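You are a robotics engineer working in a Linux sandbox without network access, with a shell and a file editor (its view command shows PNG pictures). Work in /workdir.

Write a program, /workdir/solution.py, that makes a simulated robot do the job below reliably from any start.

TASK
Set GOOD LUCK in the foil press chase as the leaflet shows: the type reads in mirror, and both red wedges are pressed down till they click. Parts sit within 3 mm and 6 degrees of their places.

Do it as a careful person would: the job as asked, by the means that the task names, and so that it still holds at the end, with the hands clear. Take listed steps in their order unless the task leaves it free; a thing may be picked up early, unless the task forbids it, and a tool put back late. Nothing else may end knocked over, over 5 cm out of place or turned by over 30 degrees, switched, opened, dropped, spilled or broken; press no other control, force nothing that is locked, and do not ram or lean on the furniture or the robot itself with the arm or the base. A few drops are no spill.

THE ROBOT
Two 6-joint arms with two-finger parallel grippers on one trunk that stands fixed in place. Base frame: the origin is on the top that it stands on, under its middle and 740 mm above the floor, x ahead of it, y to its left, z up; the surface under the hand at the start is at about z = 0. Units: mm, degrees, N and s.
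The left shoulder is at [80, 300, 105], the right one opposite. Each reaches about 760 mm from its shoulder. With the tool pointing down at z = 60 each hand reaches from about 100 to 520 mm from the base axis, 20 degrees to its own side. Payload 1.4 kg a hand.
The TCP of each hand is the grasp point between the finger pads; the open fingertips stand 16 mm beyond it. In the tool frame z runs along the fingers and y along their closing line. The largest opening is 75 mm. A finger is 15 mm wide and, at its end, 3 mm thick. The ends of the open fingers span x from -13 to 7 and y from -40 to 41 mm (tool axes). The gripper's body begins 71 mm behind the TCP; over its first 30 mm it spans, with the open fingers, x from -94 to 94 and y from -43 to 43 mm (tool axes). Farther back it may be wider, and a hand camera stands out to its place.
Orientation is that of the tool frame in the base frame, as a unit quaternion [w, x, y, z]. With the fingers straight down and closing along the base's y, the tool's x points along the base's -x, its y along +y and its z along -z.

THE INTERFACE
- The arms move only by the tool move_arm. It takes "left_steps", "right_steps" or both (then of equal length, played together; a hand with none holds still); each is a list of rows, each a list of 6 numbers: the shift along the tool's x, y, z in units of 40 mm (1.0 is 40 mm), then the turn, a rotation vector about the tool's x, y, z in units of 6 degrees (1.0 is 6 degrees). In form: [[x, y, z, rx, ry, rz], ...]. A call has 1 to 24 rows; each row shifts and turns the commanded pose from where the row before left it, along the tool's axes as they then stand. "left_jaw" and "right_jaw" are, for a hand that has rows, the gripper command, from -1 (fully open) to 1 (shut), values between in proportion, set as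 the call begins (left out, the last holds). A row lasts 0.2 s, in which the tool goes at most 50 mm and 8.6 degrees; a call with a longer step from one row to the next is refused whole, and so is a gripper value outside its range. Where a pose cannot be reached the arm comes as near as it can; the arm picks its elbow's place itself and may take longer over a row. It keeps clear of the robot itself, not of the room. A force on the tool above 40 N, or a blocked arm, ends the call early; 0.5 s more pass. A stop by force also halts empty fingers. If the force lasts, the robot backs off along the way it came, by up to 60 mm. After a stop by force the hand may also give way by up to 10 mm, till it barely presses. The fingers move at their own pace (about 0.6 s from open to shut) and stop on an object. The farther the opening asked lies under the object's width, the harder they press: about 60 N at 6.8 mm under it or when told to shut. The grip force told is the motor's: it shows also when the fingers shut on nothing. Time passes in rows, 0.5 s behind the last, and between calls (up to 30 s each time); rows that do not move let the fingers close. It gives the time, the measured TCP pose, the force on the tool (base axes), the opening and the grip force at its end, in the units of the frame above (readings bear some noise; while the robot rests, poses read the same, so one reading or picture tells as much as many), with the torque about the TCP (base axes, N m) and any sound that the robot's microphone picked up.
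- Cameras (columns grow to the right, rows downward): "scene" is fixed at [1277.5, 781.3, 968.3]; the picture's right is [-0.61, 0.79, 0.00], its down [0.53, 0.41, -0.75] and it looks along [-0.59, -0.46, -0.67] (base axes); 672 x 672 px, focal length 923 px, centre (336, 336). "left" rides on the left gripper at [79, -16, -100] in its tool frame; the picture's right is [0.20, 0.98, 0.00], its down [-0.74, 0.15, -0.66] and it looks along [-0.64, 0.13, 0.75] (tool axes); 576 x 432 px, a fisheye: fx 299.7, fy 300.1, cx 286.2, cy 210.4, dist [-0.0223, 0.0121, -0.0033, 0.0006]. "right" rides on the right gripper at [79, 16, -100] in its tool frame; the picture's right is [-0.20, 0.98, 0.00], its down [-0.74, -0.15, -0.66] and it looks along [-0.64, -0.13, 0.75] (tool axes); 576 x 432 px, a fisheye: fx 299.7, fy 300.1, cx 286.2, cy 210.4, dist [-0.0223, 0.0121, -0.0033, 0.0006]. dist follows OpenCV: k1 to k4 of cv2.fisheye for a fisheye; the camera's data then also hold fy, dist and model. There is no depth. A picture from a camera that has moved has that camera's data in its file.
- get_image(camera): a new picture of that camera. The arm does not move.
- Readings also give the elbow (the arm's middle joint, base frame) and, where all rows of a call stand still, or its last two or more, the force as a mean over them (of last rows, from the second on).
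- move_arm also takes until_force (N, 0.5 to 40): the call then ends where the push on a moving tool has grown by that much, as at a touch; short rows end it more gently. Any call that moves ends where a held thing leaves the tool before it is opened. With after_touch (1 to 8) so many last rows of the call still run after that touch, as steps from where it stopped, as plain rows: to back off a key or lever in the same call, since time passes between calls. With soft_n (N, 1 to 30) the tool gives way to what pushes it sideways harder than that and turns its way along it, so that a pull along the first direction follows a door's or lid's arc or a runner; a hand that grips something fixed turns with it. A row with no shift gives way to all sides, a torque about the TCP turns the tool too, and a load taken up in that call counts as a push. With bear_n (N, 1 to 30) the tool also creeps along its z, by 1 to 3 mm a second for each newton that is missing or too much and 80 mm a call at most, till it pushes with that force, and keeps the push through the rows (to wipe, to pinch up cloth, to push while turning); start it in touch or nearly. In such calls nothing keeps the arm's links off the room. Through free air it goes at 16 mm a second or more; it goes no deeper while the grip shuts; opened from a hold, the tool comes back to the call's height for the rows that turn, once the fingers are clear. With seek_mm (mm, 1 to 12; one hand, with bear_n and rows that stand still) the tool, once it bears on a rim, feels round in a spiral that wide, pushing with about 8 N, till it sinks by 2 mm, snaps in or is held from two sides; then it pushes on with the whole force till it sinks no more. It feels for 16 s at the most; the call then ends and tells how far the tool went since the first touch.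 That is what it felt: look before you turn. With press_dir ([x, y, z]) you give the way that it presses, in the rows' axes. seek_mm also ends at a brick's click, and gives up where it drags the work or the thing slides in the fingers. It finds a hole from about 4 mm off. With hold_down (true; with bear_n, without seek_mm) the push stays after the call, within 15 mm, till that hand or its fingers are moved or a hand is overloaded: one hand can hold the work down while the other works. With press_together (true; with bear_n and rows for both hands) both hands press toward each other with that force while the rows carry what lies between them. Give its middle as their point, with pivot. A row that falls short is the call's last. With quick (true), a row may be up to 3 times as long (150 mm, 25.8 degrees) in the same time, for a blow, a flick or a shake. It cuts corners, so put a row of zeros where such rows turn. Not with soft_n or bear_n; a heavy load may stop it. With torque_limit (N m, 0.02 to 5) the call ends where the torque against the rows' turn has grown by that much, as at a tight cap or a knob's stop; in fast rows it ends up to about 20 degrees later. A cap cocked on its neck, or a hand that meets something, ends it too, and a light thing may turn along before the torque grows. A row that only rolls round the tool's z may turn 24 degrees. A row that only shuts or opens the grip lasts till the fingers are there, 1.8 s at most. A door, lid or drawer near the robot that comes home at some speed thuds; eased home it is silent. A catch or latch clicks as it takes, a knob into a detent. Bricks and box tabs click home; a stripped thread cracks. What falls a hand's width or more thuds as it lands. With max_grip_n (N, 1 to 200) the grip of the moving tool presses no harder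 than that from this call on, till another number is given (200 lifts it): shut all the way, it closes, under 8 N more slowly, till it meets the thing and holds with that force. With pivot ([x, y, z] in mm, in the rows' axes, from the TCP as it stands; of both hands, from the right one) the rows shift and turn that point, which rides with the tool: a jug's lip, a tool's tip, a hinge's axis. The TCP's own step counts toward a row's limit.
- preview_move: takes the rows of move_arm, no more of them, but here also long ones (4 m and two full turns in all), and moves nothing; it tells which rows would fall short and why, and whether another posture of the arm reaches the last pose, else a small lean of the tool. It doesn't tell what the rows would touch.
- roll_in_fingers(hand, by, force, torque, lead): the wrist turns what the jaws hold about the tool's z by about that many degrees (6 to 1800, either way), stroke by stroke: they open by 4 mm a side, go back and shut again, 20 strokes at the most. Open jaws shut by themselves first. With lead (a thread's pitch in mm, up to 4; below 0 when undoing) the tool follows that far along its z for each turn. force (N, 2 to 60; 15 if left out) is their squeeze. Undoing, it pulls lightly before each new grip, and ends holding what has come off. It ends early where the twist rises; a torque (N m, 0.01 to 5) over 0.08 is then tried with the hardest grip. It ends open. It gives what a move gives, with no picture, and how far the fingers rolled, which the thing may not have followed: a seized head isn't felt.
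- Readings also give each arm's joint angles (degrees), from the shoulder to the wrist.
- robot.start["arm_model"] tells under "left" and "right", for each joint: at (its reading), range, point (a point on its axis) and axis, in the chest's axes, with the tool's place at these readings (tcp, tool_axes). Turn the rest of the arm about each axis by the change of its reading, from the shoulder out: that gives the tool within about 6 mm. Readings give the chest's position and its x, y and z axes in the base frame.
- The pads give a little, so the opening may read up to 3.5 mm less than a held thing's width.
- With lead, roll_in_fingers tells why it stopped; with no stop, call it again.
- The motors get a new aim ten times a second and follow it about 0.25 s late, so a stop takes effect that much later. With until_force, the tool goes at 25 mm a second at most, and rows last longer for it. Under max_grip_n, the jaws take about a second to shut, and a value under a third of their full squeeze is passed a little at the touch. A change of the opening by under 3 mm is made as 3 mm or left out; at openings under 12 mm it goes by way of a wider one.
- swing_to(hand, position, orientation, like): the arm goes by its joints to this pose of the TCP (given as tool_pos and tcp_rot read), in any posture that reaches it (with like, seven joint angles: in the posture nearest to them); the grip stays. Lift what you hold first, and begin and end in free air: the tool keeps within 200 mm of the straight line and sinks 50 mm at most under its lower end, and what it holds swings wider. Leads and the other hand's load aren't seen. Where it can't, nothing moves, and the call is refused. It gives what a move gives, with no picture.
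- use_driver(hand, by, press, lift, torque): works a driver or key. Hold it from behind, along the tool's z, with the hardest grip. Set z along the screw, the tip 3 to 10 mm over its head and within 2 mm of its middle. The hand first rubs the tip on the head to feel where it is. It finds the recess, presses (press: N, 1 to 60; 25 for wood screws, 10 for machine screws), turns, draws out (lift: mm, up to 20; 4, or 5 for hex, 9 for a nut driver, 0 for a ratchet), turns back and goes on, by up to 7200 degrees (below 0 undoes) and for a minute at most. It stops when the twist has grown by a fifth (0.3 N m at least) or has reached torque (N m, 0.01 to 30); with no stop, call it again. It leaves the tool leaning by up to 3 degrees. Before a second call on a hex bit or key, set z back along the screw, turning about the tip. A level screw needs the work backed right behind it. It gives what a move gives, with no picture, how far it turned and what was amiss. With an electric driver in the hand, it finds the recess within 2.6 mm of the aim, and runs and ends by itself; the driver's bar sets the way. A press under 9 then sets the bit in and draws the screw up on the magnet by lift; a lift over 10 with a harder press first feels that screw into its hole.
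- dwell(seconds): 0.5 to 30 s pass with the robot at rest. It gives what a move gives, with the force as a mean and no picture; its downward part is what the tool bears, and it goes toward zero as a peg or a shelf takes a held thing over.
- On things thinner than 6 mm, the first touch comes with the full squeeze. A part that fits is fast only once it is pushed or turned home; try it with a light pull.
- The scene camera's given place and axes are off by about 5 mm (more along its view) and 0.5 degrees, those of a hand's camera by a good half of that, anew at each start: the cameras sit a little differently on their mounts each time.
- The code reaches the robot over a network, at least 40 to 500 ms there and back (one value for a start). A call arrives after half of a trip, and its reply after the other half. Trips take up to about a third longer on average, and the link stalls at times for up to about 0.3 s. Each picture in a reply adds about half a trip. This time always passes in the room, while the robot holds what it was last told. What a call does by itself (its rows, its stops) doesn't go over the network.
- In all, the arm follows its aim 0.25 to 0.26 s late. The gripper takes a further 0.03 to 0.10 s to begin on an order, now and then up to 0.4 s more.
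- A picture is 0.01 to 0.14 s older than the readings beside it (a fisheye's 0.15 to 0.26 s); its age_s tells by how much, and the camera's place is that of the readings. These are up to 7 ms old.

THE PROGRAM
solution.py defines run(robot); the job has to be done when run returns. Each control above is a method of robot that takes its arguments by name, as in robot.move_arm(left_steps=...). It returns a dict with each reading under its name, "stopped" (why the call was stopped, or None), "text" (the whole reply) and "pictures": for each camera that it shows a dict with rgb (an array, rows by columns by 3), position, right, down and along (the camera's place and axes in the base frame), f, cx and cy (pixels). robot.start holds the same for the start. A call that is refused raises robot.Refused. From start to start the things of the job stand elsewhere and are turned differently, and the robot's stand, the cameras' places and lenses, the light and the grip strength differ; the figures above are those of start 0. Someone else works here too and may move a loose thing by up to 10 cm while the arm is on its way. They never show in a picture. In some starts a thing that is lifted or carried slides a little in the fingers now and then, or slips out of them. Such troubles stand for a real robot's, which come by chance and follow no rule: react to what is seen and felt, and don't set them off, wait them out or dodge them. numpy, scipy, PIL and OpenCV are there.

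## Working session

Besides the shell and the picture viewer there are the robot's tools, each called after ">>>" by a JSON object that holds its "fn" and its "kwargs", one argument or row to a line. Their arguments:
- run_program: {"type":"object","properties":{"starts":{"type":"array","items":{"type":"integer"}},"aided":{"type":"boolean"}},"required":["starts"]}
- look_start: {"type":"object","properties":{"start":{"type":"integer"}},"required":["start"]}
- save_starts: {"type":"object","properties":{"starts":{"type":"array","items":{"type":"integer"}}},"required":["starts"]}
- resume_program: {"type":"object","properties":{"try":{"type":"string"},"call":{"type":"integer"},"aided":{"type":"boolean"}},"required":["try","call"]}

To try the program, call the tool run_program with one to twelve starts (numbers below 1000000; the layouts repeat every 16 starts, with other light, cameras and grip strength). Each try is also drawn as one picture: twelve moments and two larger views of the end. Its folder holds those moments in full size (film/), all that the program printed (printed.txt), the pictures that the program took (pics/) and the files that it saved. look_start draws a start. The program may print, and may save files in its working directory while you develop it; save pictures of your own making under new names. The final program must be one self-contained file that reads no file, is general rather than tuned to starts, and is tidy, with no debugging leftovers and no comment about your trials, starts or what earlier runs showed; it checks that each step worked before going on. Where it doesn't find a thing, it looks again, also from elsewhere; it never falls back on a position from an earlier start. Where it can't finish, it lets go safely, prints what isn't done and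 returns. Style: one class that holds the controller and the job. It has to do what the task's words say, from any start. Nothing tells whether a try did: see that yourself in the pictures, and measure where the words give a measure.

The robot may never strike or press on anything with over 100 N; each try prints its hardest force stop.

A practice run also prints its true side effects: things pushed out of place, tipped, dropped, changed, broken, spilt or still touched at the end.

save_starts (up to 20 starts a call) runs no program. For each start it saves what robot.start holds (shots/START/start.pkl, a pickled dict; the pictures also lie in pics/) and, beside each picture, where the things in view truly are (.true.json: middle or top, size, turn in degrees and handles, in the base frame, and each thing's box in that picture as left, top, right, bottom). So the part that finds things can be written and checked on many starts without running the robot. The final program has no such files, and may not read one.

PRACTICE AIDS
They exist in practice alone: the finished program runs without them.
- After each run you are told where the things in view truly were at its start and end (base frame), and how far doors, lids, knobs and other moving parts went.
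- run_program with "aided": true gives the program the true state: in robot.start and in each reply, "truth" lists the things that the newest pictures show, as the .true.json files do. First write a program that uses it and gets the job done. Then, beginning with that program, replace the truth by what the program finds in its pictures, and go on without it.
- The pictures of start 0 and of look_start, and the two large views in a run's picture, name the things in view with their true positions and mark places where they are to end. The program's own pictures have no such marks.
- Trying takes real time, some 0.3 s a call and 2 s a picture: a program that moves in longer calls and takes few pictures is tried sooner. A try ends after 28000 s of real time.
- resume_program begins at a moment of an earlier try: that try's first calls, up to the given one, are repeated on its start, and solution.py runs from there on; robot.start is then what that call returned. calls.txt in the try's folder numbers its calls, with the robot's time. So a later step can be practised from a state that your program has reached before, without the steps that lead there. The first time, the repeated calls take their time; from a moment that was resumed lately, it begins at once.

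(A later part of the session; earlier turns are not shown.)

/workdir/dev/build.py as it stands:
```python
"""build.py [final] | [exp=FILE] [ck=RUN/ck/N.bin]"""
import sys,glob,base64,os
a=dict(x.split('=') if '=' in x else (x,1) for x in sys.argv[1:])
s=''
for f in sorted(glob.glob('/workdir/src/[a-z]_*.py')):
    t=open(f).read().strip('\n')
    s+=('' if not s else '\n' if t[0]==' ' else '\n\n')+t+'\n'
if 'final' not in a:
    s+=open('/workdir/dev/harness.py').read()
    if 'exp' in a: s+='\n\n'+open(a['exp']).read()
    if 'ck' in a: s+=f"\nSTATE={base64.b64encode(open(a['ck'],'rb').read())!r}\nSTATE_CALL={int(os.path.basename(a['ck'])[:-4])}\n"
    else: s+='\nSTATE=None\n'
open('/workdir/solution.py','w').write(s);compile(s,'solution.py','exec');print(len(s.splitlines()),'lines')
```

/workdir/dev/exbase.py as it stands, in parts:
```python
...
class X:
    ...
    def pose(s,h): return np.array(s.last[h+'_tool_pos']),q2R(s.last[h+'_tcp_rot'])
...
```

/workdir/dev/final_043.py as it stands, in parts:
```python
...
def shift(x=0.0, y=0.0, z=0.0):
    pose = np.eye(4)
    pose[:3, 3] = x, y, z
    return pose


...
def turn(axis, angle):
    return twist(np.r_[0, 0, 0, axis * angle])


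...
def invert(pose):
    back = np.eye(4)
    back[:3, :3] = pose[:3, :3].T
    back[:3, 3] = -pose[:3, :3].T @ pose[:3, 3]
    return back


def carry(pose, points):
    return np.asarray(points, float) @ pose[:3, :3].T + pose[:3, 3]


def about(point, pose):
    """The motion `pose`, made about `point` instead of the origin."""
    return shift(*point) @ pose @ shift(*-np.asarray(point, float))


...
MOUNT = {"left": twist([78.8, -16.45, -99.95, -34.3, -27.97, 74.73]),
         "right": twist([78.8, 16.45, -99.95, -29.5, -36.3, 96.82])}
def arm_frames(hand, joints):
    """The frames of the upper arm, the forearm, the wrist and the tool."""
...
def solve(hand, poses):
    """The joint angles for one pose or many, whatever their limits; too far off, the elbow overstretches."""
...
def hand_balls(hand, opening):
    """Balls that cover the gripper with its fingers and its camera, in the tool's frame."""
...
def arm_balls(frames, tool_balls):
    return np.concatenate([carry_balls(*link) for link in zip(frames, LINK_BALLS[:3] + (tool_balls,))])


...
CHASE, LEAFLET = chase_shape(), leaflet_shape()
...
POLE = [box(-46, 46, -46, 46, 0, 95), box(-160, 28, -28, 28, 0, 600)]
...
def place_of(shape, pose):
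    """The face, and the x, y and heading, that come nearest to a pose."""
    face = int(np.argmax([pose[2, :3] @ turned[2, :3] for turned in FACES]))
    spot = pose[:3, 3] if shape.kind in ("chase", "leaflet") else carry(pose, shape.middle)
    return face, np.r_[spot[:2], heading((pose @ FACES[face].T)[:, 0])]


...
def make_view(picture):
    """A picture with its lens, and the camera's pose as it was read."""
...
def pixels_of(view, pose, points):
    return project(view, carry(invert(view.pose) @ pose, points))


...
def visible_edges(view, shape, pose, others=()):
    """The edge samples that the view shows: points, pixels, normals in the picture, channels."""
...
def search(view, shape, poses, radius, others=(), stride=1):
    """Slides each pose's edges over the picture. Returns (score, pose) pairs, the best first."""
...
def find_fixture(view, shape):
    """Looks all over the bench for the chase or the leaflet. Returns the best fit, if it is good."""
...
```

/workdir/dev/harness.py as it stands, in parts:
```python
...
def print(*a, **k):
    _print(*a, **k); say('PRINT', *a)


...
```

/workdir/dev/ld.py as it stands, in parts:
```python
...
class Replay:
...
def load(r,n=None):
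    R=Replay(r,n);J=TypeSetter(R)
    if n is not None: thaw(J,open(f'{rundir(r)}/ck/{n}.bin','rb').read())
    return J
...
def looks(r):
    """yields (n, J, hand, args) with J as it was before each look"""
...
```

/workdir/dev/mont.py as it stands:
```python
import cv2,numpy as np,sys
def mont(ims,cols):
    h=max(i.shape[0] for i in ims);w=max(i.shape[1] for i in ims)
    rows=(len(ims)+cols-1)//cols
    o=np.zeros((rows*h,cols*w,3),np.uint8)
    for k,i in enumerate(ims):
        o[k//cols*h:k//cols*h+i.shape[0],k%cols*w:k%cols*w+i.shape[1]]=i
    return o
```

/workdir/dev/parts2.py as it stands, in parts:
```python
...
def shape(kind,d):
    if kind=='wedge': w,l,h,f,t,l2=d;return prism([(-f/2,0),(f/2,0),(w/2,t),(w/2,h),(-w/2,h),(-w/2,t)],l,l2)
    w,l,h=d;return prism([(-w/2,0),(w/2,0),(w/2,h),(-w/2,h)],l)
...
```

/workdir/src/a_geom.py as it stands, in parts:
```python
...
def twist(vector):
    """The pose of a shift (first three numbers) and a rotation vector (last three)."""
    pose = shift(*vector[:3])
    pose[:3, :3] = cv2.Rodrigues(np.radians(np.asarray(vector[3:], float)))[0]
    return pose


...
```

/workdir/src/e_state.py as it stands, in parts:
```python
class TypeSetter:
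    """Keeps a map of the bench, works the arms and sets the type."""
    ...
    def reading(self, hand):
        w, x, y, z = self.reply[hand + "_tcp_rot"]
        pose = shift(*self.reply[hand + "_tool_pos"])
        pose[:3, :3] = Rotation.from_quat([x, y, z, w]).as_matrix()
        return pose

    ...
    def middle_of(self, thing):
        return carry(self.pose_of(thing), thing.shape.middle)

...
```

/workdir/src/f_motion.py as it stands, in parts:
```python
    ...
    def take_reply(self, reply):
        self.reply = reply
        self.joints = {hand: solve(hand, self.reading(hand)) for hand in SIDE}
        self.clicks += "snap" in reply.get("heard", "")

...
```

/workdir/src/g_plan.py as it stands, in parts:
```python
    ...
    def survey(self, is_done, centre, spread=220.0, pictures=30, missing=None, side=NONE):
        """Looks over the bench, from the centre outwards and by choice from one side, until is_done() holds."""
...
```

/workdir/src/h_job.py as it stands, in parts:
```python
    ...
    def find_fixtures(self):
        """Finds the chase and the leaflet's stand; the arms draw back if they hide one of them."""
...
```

View /workdir/runs/043_start171/film.png

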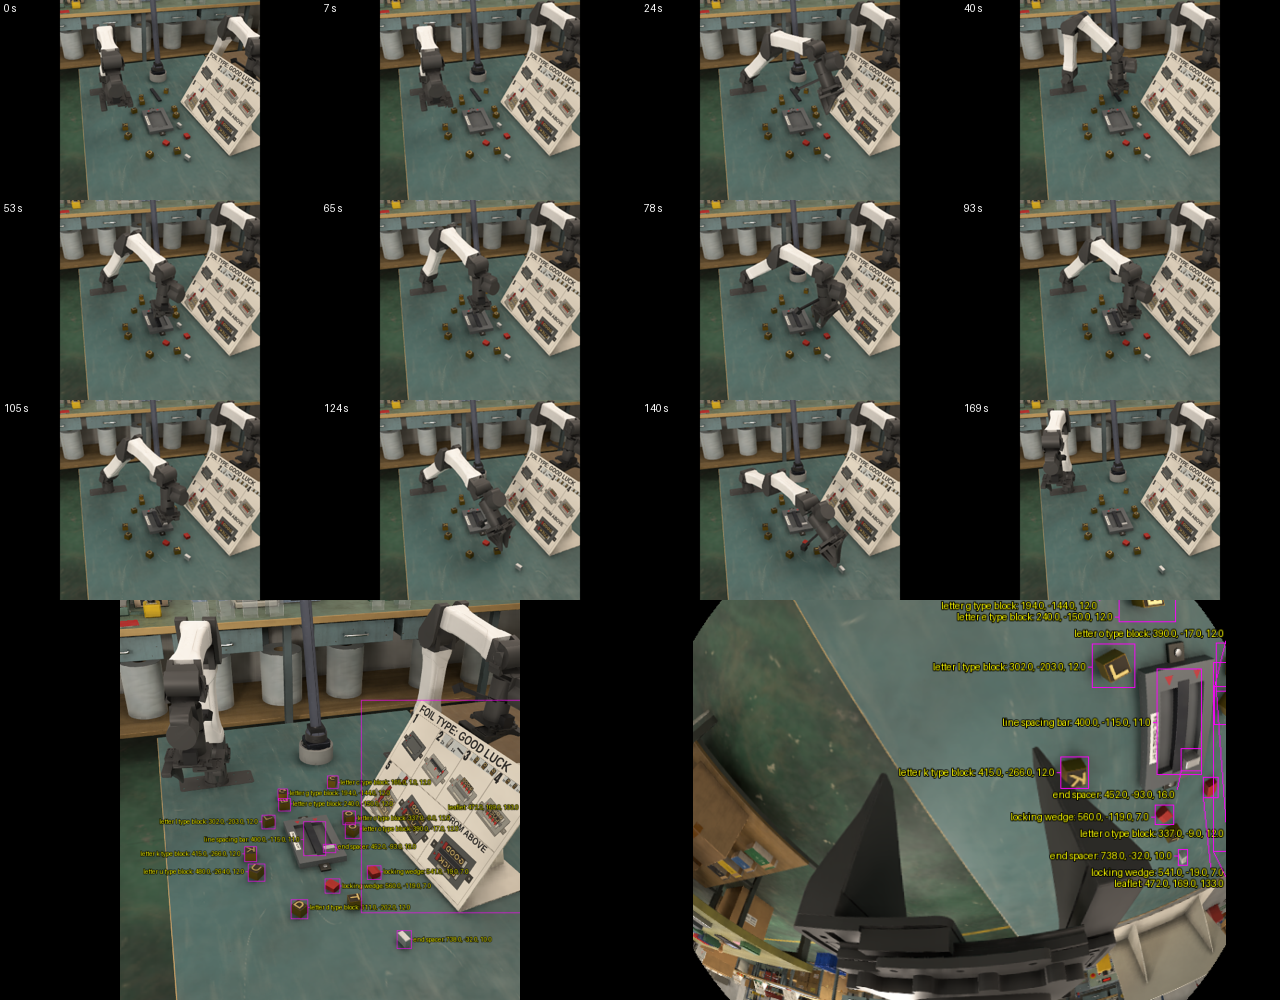

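View /workdir/runs/043_start163/film.png

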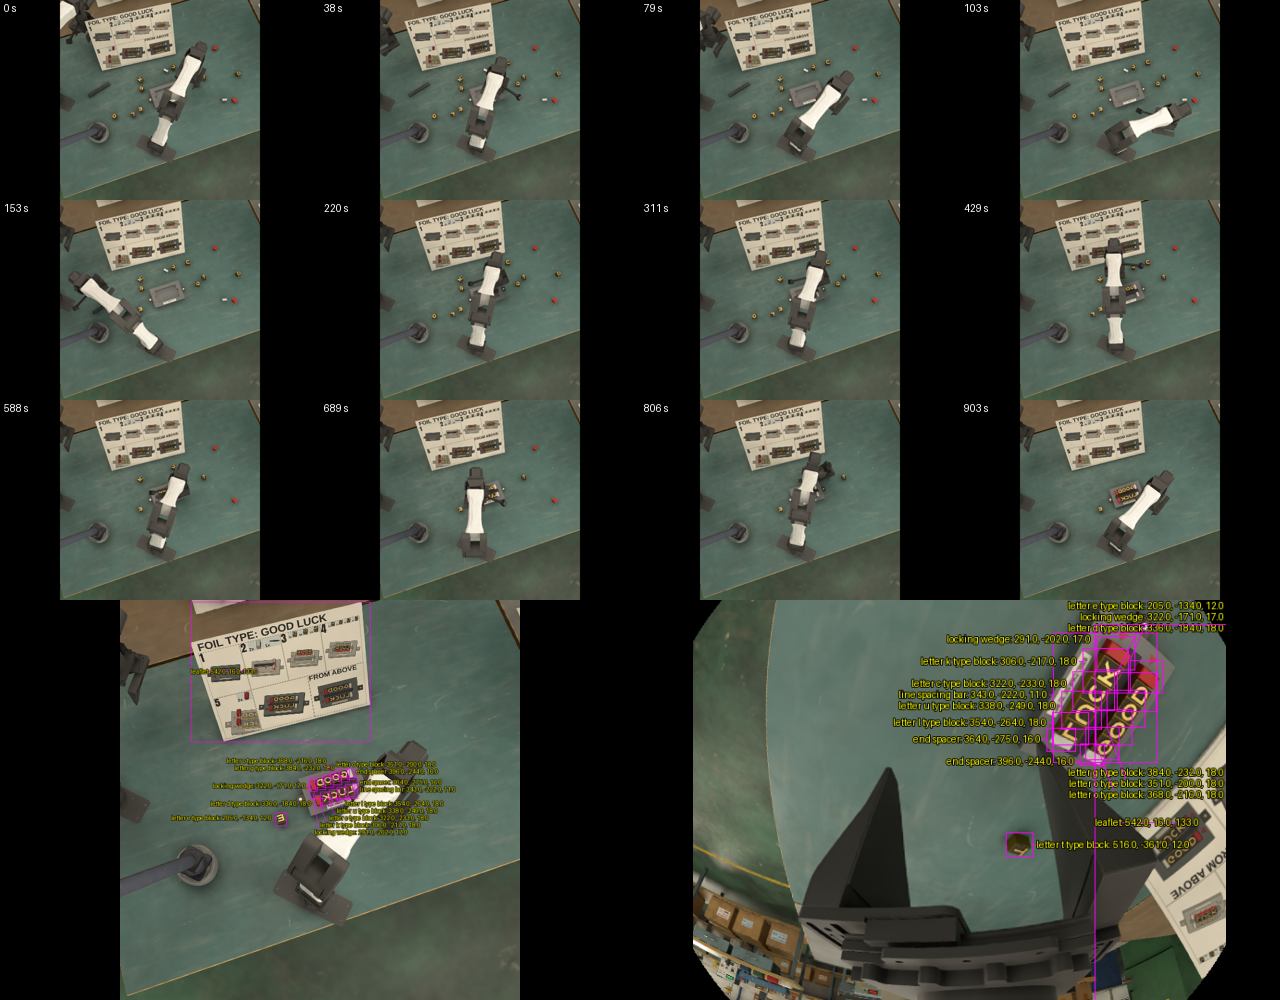

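```bash
cd /workdir && head -24 runs/043_start163/calls.txt | tr '\n' ';'; echo; python - <<'E'
import cv2,glob,numpy as np,json
d='/workdir/runs/043_start163'
fs=[f for f in sorted(glob.glob(d+'/pics/*.png'))][:14]
for f in fs: print(f[-14:],json.load(open(f[:-4]+'.json'))['position'])
T=[]
for f in [d+'/film/00_0s.png',d+'/film/01_38s.png']:
    i=cv2.imread(f);print(i.shape);h=i.shape[0];T.append(cv2.resize(i[:h*3//8,:h//2],(576,432),interpolation=cv2.INTER_CUBIC))
T+= [cv2.imread(f) for f in sorted(glob.glob(d+'/pics/*left.png'))[:2]]
cv2.imwrite('/workdir/dev/m0.png',np.vstack([np.hstack(T[i:i+2]) for i in range(0,4,2)]))
E
grep -n "start" runs/04[012]_start{115,131,147}/printed.txt 2>/dev/null | head -2; head -14 runs/042_start147/trace.txt | cut -c1-170
```

```text
1 0.2 s get_image;2 0.5 s get_image;3 0.9 s get_image;4 3.6 s get_image;5 5.6 s get_image;6 10.6 s move_arm;7 12.7 s move_arm;8 12.9 s get_image;9 14.6 s get_image;10 16.6 s get_image;11 21.9 s move_arm;12 22.0 s get_image;13 26.0 s move_arm;14 26.2 s get_image;15 29.7 s move_arm;16 29.9 s get_image;17 34.0 s move_arm;18 34.2 s get_image;19 37.6 s move_arm;20 37.9 s get_image;21 38.6 s preview_move;22 40.9 s move_arm;23 41.2 s get_image;24 41.9 s preview_move;
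s/000_left.png [319.6, 283.5, 217.9]
/000_right.png [322.2, -281.5, 222.6]
/000_scene.png [-36.6, -371.2, 1375.6]
s/001_left.png [319.6, 283.6, 217.9]
/002_right.png [322.2, -281.3, 222.6]
/003_scene.png [-36.6, -371.2, 1375.6]
s/004_left.png [319.6, 283.6, 217.9]
/005_right.png [322.2, -281.3, 222.6]
/009_scene.png [-36.6, -371.2, 1375.6]
s/010_left.png [203.6, 369.6, 249.2]
/011_right.png [204.1, -370.0, 248.6]
/014_right.png [290.5, -344.3, 229.6]
/016_right.png [357.9, -285.9, 196.2]
/019_right.png [326.0, -402.4, 212.2]
(400, 640, 3)
(400, 640, 3)
[0] 0s > find_fixtures
[3] 0s > survey fn [ 337.98 -216.53   16.  ]
  [6] look right [ 348.3 -222.5   89.8]h-165 C -  NEW [('O', 0, 466, -346), ('C', 0, 497, -185), ('G', 0, 307, -85), ('K', 0, 351, -55), ('spacer', 0, 459, -157)]  1.5s
  [8] look right [ 424.  -201.   129.2]h-165 - L O C K spacer NEW [('T', 0, 517, -361), ('U', 0, 555, -245)]  0.7s
  [10] look right [ 219.2 -147.2   88.3]h-180 C -  NEW [('E', 0, 204, -133), ('L', 0, 161, -110)]  0.5s
  [12] look right [ 520.3 -298.   130.2]h-180 - L O C T U NEW [('block', 0, 471, -549), ('wedge', 5, 702, -347), ('D', 0, 619, -525)]  1.1s
  [14] look right [ 387.6 -491.1  127.9]h105 - - D NEW [('wedge', 1, 471, -565), ('spacer', 0, 447, -513)] GONE ['block'] 0.9s
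  [17] look right [135.8 -10.8  88.9]h165 - -  NEW [('O', 0, 110, -31)]  0.3s
  [20] look right [ 670.8 -296.7  140.7]h125 - - D NEW [('wedge', 1, 707, -345)] GONE ['wedge'] 0.6s
  [22] look right [ 249.9 -411.7  132.3]h105 - - O T spacer   0.3s
  [25] look right [ 247.7 -191.9   90.3]h120 C - C G K spacer E L   0.6s
  [28] look right [158.4  65.   91.3]h165 - - L O   0.2s
  [31] look right [288.5  98.4 128. ]h-165 C L G K   0.3s
  [33] look right [ 669.7 -297.7  140.2]h-126 - -    0.2s
```

View /workdir/dev/m0.png

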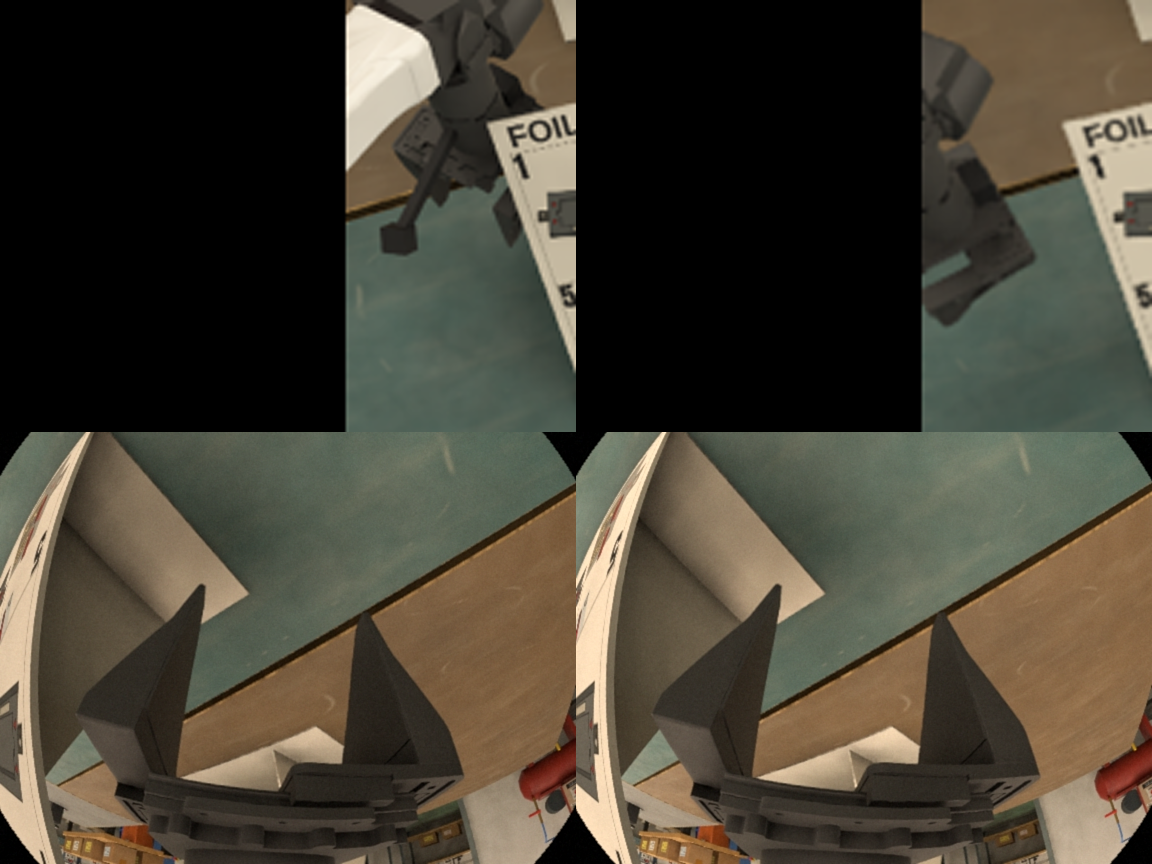

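```bash
cd /workdir && cat > /tmp/t.py <<'E'
import sys,glob,json,cv2,numpy as np,importlib.util
np.set_printoptions(precision=1,suppress=True)
sp=importlib.util.spec_from_file_location('s','/workdir/dev/final_043.py');m=importlib.util.module_from_spec(sp);sp.loader.exec_module(m)
d='/workdir/runs/043_start163/pics/'
T=[]
for n in ('003_scene','009_scene'):
    j=json.load(open(d+n+'.json'));j['rgb']=cv2.imread(d+n+'.png')[...,::-1];v=m.make_view(j);v.blockers=[(np.eye(4),m.POLE[:1]+m.TURRETS)]
    im=cv2.imread(d+n+'.png')
    for sh in (m.CHASE,m.LEAFLET):
        f=m.find_fixture(v,sh);print(n,sh.kind,f and (m.place_of(sh,f.pose)[1],f.quality,f.count))
        if f:
            for p in m.visible_edges(v,sh,f.pose).pixels: cv2.circle(im,tuple(p.round().astype(int)),1,(255,255,0),-1)
    T.append(im)
cv2.imwrite('/workdir/dev/m0.png',np.hstack(T))
E
python /tmp/t.py; cat dev/py; ls shots | tr '\n' ' '
```

```text
003_scene chase None
003_scene leaflet (array([438.5,  -5.3, -49.4]), np.float64(0.9453551912568307), np.int64(173))
009_scene chase (array([ 339. , -225.4,  -44.8]), np.float64(0.6353276353276354), np.int64(223))
009_scene leaflet (array([438.5,  -5.3, -49.4]), np.float64(0.9398907103825137), np.int64(172))
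#!/bin/bash
# runs a script with ld.py loaded, output capped
f=$1; shift; (echo "exec(open('/workdir/dev/ld.py').read())"; cat $f) > /tmp/_run_$$.py
python /tmp/_run_$$.py "$@" > /tmp/_out_$$.txt 2> /tmp/_err_$$.txt; cut -c1-${W:-200} /tmp/_out_$$.txt | ${T:-head} -n ${N:-60}; tail -n 6 /tmp/_err_$$.txt | cut -c1-200; rm -f /tmp/_run_$$.py /tmp/_out_$$.txt /tmp/_err_$$.txt
0 1 10 11 12 13 14 15 2 3 4 5 6 7 8 9 
```

View /workdir/dev/m0.png

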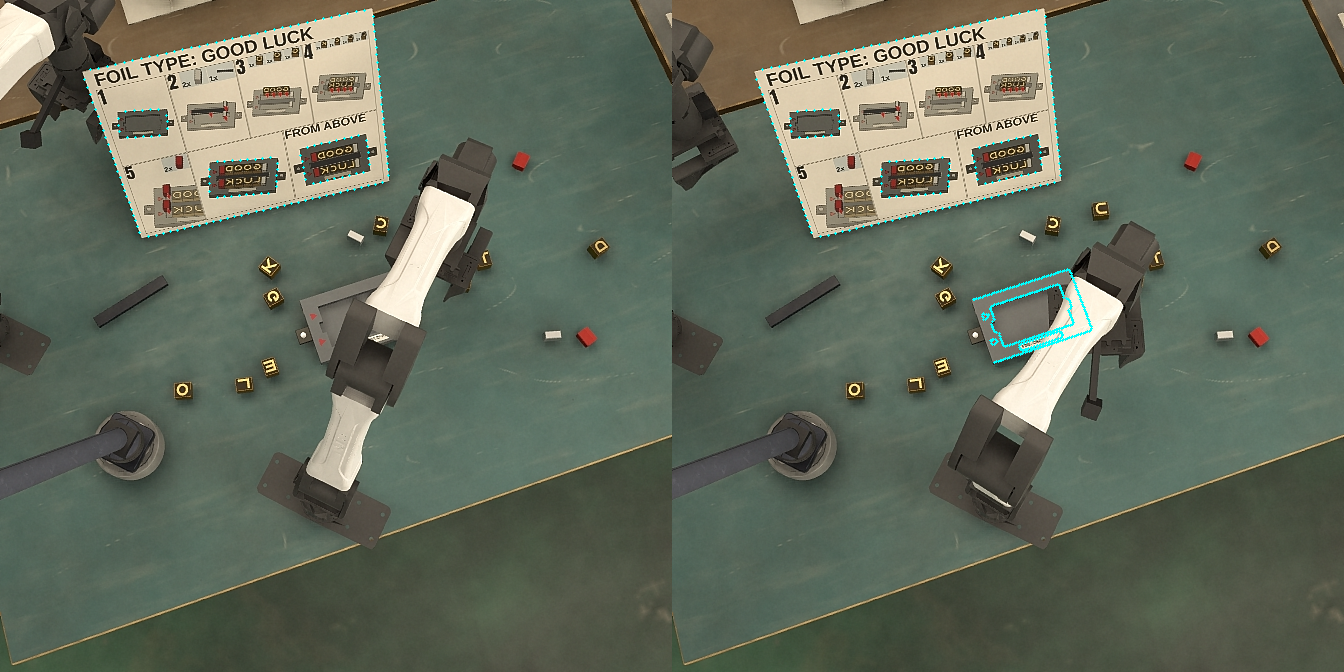

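```bash
cd /workdir && cat > /tmp/t.py <<'E'
import sys,glob,json,cv2,numpy as np,importlib.util
np.set_printoptions(precision=0,suppress=True)
sp=importlib.util.spec_from_file_location('s','/workdir/dev/final_043.py');m=importlib.util.module_from_spec(sp);sp.loader.exec_module(m)
d='/workdir/runs/043_start163/'
f0=cv2.imread(d+'film/00_0s.png',0);t=f0[20:60,250:320]
for f in sorted(glob.glob(d+'film/*.png'))[:7]: print(f[-11:],cv2.minMaxLoc(cv2.matchTemplate(cv2.imread(f,0),t,cv2.TM_CCOEFF_NORMED))[1::2])
calls=[l.split() for l in open(d+'calls.txt') if 'get_image' in l]
fs=[f for f in sorted(glob.glob(d+'pics/*.json')) if not f.split('/')[-1].startswith('000')]
L=m.shift(438.5,-5.3)@m.turn(m.Z,-49.4)
for c,f in zip(calls,fs):
    if not 60<float(c[1])<175: continue
    j=json.load(open(f));j['rgb']=cv2.imread(f[:-5]+'.png')[...,::-1];v=m.make_view(j);hand=f.split('_')[-1][:-5]
    tool=v.pose@m.invert(m.MOUNT[hand]);q=m.solve(hand,tool);fr=m.arm_frames(hand,q)
    b=m.arm_balls(fr,m.hand_balls(hand,75));pl=m.LEAFLET.solids[0].planes@m.invert(L)
    dist=((b[:,:3]@pl[:,:3].T+pl[:,3]).max(1)-b[:,3]).min()
    print(c[:2],f[-14:],tool[:3,3],q,'leaflet dist %.0f'%dist)
E
python /tmp/t.py | cut -c1-150; awk '$2>95 && $2<160' runs/043_start163/calls.txt | awk '{printf "%s %s %s; ",$1,$2,substr($4,1,4)}'
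```

```text
m/00_0s.png (1.0, (250, 20))
/01_38s.png (0.963015079498291, (250, 20))
/02_79s.png (0.9630427360534668, (250, 20))
03_103s.png (0.8939052820205688, (270, 18))
04_153s.png (0.8942500948905945, (270, 18))
05_220s.png (0.8948662281036377, (270, 18))
06_311s.png (0.8946868777275085, (270, 18))
['34', '60.1'] 041_right.json [ 651. -461.  139.] [-12.  47.  46.  41.  92. -42.] leaflet dist 190
['36', '65.6'] 044_right.json [274. -84. 130.] [ 50.  14.  88.  78.  89. -39.] leaflet dist 151
['38', '71.4'] 047_right.json [ 250. -411.   90.] [-31.  -1. 114.  67.  89.  -0.] leaflet dist 347
['41', '75.6'] /050_left.json [352. 379. 132.] [-17.  -0. 103.  63.  75. -46.] leaflet dist 51
['43', '78.8'] /053_left.json [289. 306. 127.] [ -3.   5. 100.  80.  88.  -0.] leaflet dist 13
['46', '83.9'] /057_left.json [ 193. -119.  125.] [71. 34. 60. 70. 86. -1.] leaflet dist 164
['49', '90.0'] /061_left.json [220.  57.  96.] [ 35.  19. 100.  78.  65.  65.] leaflet dist 51
['53', '99.8'] 066_right.json [ 461. -530.   92.] [-29.  36.  63.  65. 104.  44.] leaflet dist 283
['55', '103.6'] 069_right.json [ 250. -417.   90.] [-38.  -3. 115.  67.  90.  36.] leaflet dist 360
['57', '108.9'] 071_right.json [ 598. -298.  144.] [  4.  42.  47.  59.  91. -42.] leaflet dist 103
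['59', '112.1'] 074_right.json [ 576. -156.  142.] [ 19.  42.  48.  60.  91. -42.] leaflet dist 47
['62', '118.5'] /078_left.json [433. 399.  84.] [-11.  35.  67.  79.  89. -38.] leaflet dist 52
['64', '121.7'] /080_left.json [256. 417.  87.] [ -6.   3. 119.  71. 112. -60.] leaflet dist 44
['67', '127.0'] /084_left.json [267.  96. 130.] [ 52.   6.  97.  78.  88. -80.] leaflet dist 80
['74', '141.0'] 093_right.json [200. 118.  62.] [63. 36. 72. 70. 84. 93.] leaflet dist 61
['78', '145.7'] 097_right.json [155.  70.  92.] [ 77.  24.  81.  75. 109.  93.] leaflet dist 149
['83', '156.7'] 103_right.json [130.  53.  60.] [ 69.  17. 102.  60.  84.  99.] leaflet dist 143
['85', '159.0'] 105_right.json [130.  54.  25.] [ 69.  19. 107.  52.  84.  99.] leaflet dist 125
['88', '161.5'] 109_right.json [131.  53.  23.] [ 69.  19. 107.  51.  84.  99.] leaflet dist 124
['93', '168.6'] 114_right.json [ 345. -224.   58.] [  6.  15. 105.  63.  85.  51.] leaflet dist 171
['95', '171.4'] 117_right.json [ 342. -223.   44.] [ 7. 22. 99. 69. 87. 52.] leaflet dist 161
51 96.4 move; 52 99.6 move; 53 99.8 get_; 54 103.3 move; 55 103.6 get_; 56 108.7 move; 57 108.9 get_; 58 111.9 move; 59 112.1 get_; 60 116.0 move; 61 118.3 move; 62 118.5 get_; 63 121.5 move; 64 121.7 get_; 65 122.3 prev; 66 126.8 move; 67 127.0 get_; 68 128.8 prev; 69 134.3 move; 70 134.5 prev; 71 134.8 prev; 72 139.2 move; 73 140.8 move; 74 141.0 get_; 75 141.9 prev; 76 143.9 move; 77 145.6 move; 78 145.7 get_; 79 152.6 prev; 80 152.8 prev; 81 155.1 move; 82 156.3 move; 83 156.7 get_; 84 158.8 move; 85 159.0 get_; 
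```

```bash
cd /workdir && cat > /tmp/t.py <<'E'
import sys,glob,json,cv2,numpy as np,importlib.util
np.set_printoptions(precision=1,suppress=True)
sp=importlib.util.spec_from_file_location('s','/workdir/dev/final_043.py');m=importlib.util.module_from_spec(sp);sp.loader.exec_module(m)
d='/workdir/runs/043_start163/pics/'
L=m.shift(438.5,-5.3)@m.turn(m.Z,-49.4);L2=m.shift(26,-43)@m.about(m.carry(L,(0,100,0)),m.turn(m.Z,2))@L
T=[]
for n in ('044_right','053_left','057_left','061_left','066_right','074_right'):
    j=json.load(open(d+n+'.json'));im=cv2.imread(d+n+'.png');j['rgb']=im[...,::-1];v=m.make_view(j)
    for P,c in ((L,(255,255,0)),(L2,(255,0,255))):
        for p in m.pixels_of(v,P,m.LEAFLET.edges[:,0]): cv2.circle(im,tuple(p.round().astype(int)),1,c,-1)
    cv2.putText(im,n,(3,18),0,.6,(0,255,255),2);T.append(cv2.resize(im,(480,360)))
cv2.imwrite('/workdir/dev/m0.png',np.vstack([np.hstack(T[:3]),np.hstack(T[3:])]))
E
python /tmp/t.py; sed -n 42,53p runs/043_start163/calls.txt | tr '\n' ';'; python - <<'E'
import re,glob
# leaflet movement noted in NOTES?
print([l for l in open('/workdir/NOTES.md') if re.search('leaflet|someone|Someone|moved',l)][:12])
E
```

```text
42 78.6 s move_arm;43 78.8 s get_image;44 79.6 s preview_move;45 83.7 s move_arm;46 83.9 s get_image;47 85.2 s preview_move;48 89.7 s move_arm;49 90.0 s get_image;50 91.3 s preview_move;51 96.4 s move_arm;52 99.6 s move_arm;53 99.8 s get_image;['- run 007: my exploring arm slid the leaflet 110 mm without any force stop -> keep margin. Leaflet same print in all layouts, lean 60 deg.\n', '- run 043 (final build dev/final_043.py, 160-171): 171 FAILED (spacer at 738,-32 out of reach); check 163 (leaflet moved 50 mm), 164 (parts not listed at end). Slips: 165 O, 166 C x2.\n']
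```

View /workdir/dev/m0.png

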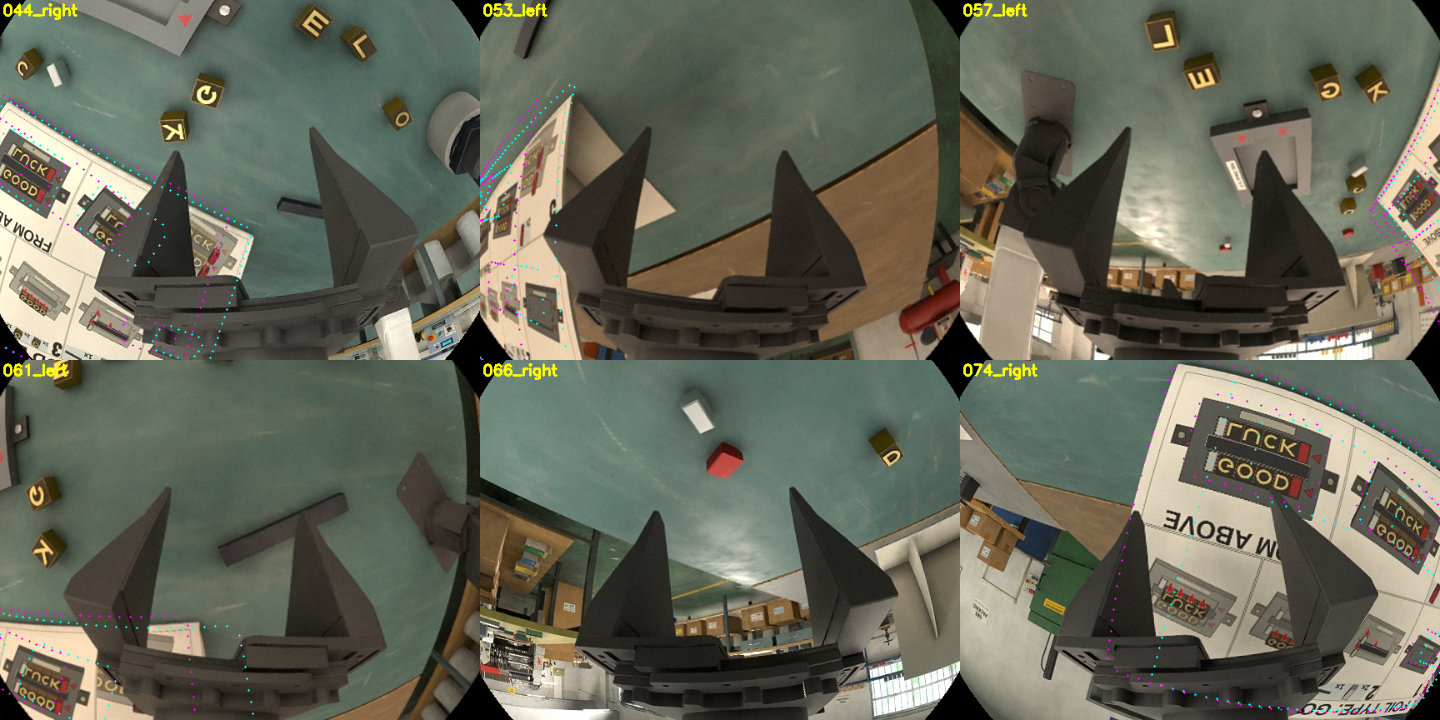

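```bash
cd /workdir
cat > dev/x13.py <<'E'
def experiment(J):
    J.find_fixtures()
    J.survey(J.has_all, J.middle_of(J.chase), pictures=24)
E
python dev/build.py exp=dev/x13.py; cat dev/ld.py | head -70
```

```text
2364 lines
import sys,glob,pickle,time
sys.path.insert(0,'/workdir/dev')
from mont import mont
open('/tmp/all.py','w').write(''.join(open(f).read() for f in sorted(glob.glob('/workdir/src/[a-z]_*.py'))));exec(compile(open('/tmp/all.py').read(),'/tmp/all.py','exec'))
_src=dict(globals())
exec(compile(open('/workdir/dev/harness.py').read(),'/workdir/dev/harness.py','exec'))
TRACE_FILE='/dev/stdout';DBG='/tmp/dbg'
print=_print
def say(*a,**k): print(*a)
def checkpoint(J): pass
def rundir(r): return sorted(glob.glob(f'/workdir/runs/{r}*'))[-1]
def unstrip(r):
    r=dict(r);r['pictures']={c:{**p,'rgb':cv2.imdecode(p['rgb'],1)} for c,p in r.get('pictures',{}).items()};return r
class Replay:
    class Refused(Exception): pass
    def __init__(s,r,n=None):
        s.log=pickle.load(open(rundir(r)+'/log.pkl','rb'));s.start=unstrip(s.log[0][2])
        cks=[int(f.split('/')[-1][:-4]) for f in glob.glob(rundir(r)+'/ck/*.bin')]
        src=open(rundir(r)+'/solution.py').read()
        s.base=int(src.split('STATE_CALL=')[-1]) if 'STATE_CALL=' in src else 0
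        s.n=s.base if n is None else n
    def at(s,n): return s.log[n-s.base]
    def __getattr__(s,name):
        def call(**k):
            s.n+=1;nm,kk,r=s.at(s.n)
            assert nm==name,(s.n,nm,name)
            return unstrip(r)
        return call
def load(r,n=None):
    R=Replay(r,n);J=TypeSetter(R)
    if n is not None: thaw(J,open(f'{rundir(r)}/ck/{n}.bin','rb').read())
    return J
def goto(J,n):
    """takes the readings of the last move before call n"""
    k=n-1
    while J.robot.at(k)[0] in ('get_image','preview_move'): k-=1
    J.take_reply(J.robot.at(k)[2]);J.robot.n=n-1
    for h in SIDE: J.jaw[h]=J.reply[h+'_opening']

def looks(r):
    """yields (n, J, hand, args) with J as it was before each look"""
    global SAVE_LOOKS
    SAVE_LOOKS=False
    R=Replay(r);J=TypeSetter(R)
    for n,(blob,hand,a) in pickle.load(open(rundir(r)+'/looks.pkl','rb')).items():
        thaw(J,blob);R.n=n-1;R.log[n-R.base]
        yield n,J,hand,[(J.parts[x[0]] if x else None) if isinstance(x,list) else x for x in a]
```

>>> {"fn": "run_program", "kwargs": {
  "starts": [163],
  "aided": false
}}

```text
start 163: the program ran to its end; ended at 106 s after 55 calls; force stops 0; side effects: none; picture: runs/044_start163/film.png
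truly, at the start (base frame, mm): line spacing bar middle [204.0, 118.0, 5.0], turned -29.0 degrees; end spacer middle [449.0, -510.0, 10.0], turned 30.0 degrees; letter g type block middle [308.0, -87.0, 12.0], turned 57.0 degrees; letter o type block middle [112.0, -30.0, 12.0], turned -150.0 degrees; letter o type block middle [466.0, -347.0, 12.0], turned -165.0 degrees; letter d type block middle [619.0, -521.0, 12.0], turned -119.0 degrees; end spacer middle [460.0, -158.0, 10.0], turned -2.0 degrees; letter l type block middle [162.0, -111.0, 12.0], turned 34.0 degrees; letter u type block middle [555.0, -245.0, 12.0], turned -148.0 degrees; letter c type block middle [497.0, -187.0, 12.0], turned -74.0 degrees; letter k type block middle [352.0, -57.0, 12.0], turned 169.0 degrees; locking wedge middle [707.0, -346.0, 7.0], turned 90.0 degrees; locking wedge middle [473.0, -560.0, 7.0], turned -27.0 degrees; letter t type block middle [516.0, -361.0, 12.0], turned -49.0 degrees; leaflet middle [516.0, 59.0, 133.0], turned -50.0 degrees; letter e type block middle [205.0, -134.0, 12.0], turned -45.0 degrees
truly, at the end (base frame, mm): line spacing bar middle [204.0, 118.0, 5.0], turned -29.0 degrees; end spacer middle [449.0, -510.0, 10.0], turned 30.0 degrees; letter g type block middle [308.0, -87.0, 12.0], turned 57.0 degrees; letter o type block middle [112.0, -30.0, 12.0], turned -150.0 degrees; letter o type block middle [466.0, -347.0, 12.0], turned -165.0 degrees; letter d type block middle [619.0, -521.0, 12.0], turned -119.0 degrees; end spacer middle [460.0, -158.0, 10.0], turned -2.0 degrees; letter l type block middle [162.0, -111.0, 12.0], turned 34.0 degrees; letter u type block middle [555.0, -245.0, 12.0], turned -148.0 degrees; letter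 c type block middle [497.0, -187.0, 12.0], turned -74.0 degrees; letter k type block middle [352.0, -57.0, 12.0], turned 169.0 degrees; locking wedge middle [707.0, -346.0, 7.0], turned 90.0 degrees; locking wedge middle [473.0, -560.0, 7.0], turned -27.0 degrees; letter e type block middle [205.0, -134.0, 12.0], turned -45.0 degrees; leaflet middle [524.0, 50.0, 133.0], turned -50.0 degrees
```

```bash
cd /workdir && grep "look left\|STOP" runs/044_start163/trace.txt | cut -c1-130; tail -3 runs/044_start163/trace.txt | cut -c1-200; grep -h "^    left" runs/044_start163/trace.txt | cut -c1-160; cat > /tmp/t.py <<'E'
R=Replay('044');L=shift(442.5,-3)@turn(Z,-49.6)
mid=carry(L,(0,97.5,0));print('leaflet mid guess',mid)
pl=LEAFLET.solids[0].planes@invert(L)
J=TypeSetter(R);prev=None
for n,(nm,k,r) in enumerate(R.log):
    if nm=='move_arm' and 'left_steps' in k:
        J.take_reply(prev);cur=J.reading('left');out=[]
        for row in k['left_steps']:
            cur=cur@twist(np.array(row)*[40,40,40,6,6,6]);q=solve('left',cur);b=arm_balls(arm_frames('left',q),hand_balls('left',75))
            dd=(b[:,:3]@pl[:,:3].T+pl[:,3]).max(1)-b[:,3];out.append(f'{dd.min():.0f}({dd.argmin()})')
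        print(n,r['left_tool_pos'],r['left_wrist_force'],' '.join(out))
    if nm in('start','move_arm'): prev=r
for n,J,hand,a in looks('044'):
    if hand=='left': print(n,J.state[J.leaflet.slots],np.sqrt(np.diag(J.covariance))[J.leaflet.slots],J.tool('left')[:3,3],J.reading('left')[:3,3])
E
W=260 dev/py /tmp/t.py
```

```text
  [39] look left [340.6 375.4 136.9]h145 C -    0.2s
  [41] look left [280.1 300.9 131.3]h180 - -  NEW [('block', 0, 486, 391), ('block', 0, 381, 461)]  0.4s
  [44] look left [ 195.5 -128.3  121.9]h104 C - E G spacer K L   0.4s
    chase [ 343.52 -221.29  -45.24] leaflet [444.17  -4.11 -49.72]
    left [ -0.01  -0.45  -0.09   1.14   1.44  -4.59   0.09  -0.    -0.02  -0.08   0.    -0.14   6.33 -10.15 -12.38  -0.05  -1.69  -0.     0.2    0.08   1.53  -0.69]
    right [-0.02 -0.04  0.01  0.85  0.47 -0.07 -0.01  0.03 -0.    0.    0.08 -0.06  5.9   3.72 -2.66 -0.17 -0.68 -0.01  0.55  0.19  0.68 -0.57]
    left [ -0.01  -0.45  -0.09   1.14   1.44  -4.59   0.09  -0.    -0.02  -0.08   0.    -0.14   6.33 -10.15 -12.38  -0.05  -1.69  -0.     0.2    0.08   1.53  -0
leaflet mid guess [516.75  60.19   0.  ]
6 [280.9, 347.3, 149.2] [0.4, 0.4, 0.6] 2(89) 18(93) 27(97) 41(101) 64(101) 58(101) 54(101) 51(101) 48(12) 45(12) 45(12) 45(12)
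38 [351.6, 377.0, 131.2] [-0.3, 0.1, 0.3] 48(101) 48(101) 51(101) 51(101) 51(101)
40 [289.0, 304.5, 131.4] [-0.5, -0.5, -0.2] 43(101) 36(101) 30(101) 25(101) 22(101) 19(101) 15(12) 15(12) 15(12)
43 [188.2, -126.8, 128.3] [-0.8, 1.8, -0.5] 9(12) 10(12) 19(12) 12(15) 3(98) 2(100) 20(100) 41(100) 65(96) 86(64) 109(56) 135(56) 163(56) 169(0) 166(0) 165(0) 165(0) 165(0)
46 [251.2, 319.0, 133.2] [-3.8, -0.2, -1.8] 169(0) 172(0) 175(0) 158(56) 136(56) 116(56) 98(56) 82(56) 68(56) 57(56) 52(64) 62(76) 59(84) 51(88) 42(92) 32(96) 30(100) 29(15) 36(12) 24(12) 27(12) 41(12) 54(101) 54(101)
47 [286.9, 348.8, 154.4] [-0.7, -0.2, -1.0] 52(101) 55(101) 60(101) 67(101) 67(101) 67(101)
39 [441.01  -4.81 -49.49] [5.52 4.72 0.66] [349.67 376.89 131.27] [351.6 377.  131.2]
41 [456.46  -3.19 -50.96] [4.69 4.46 0.6 ] [280.23 300.29 131.12] [289.  304.5 131.4]
44 [456.46  -3.19 -50.96] [4.69 4.46 0.6 ] [ 178.84 -143.36  130.2 ] [ 188.2 -126.8  128.3]
```

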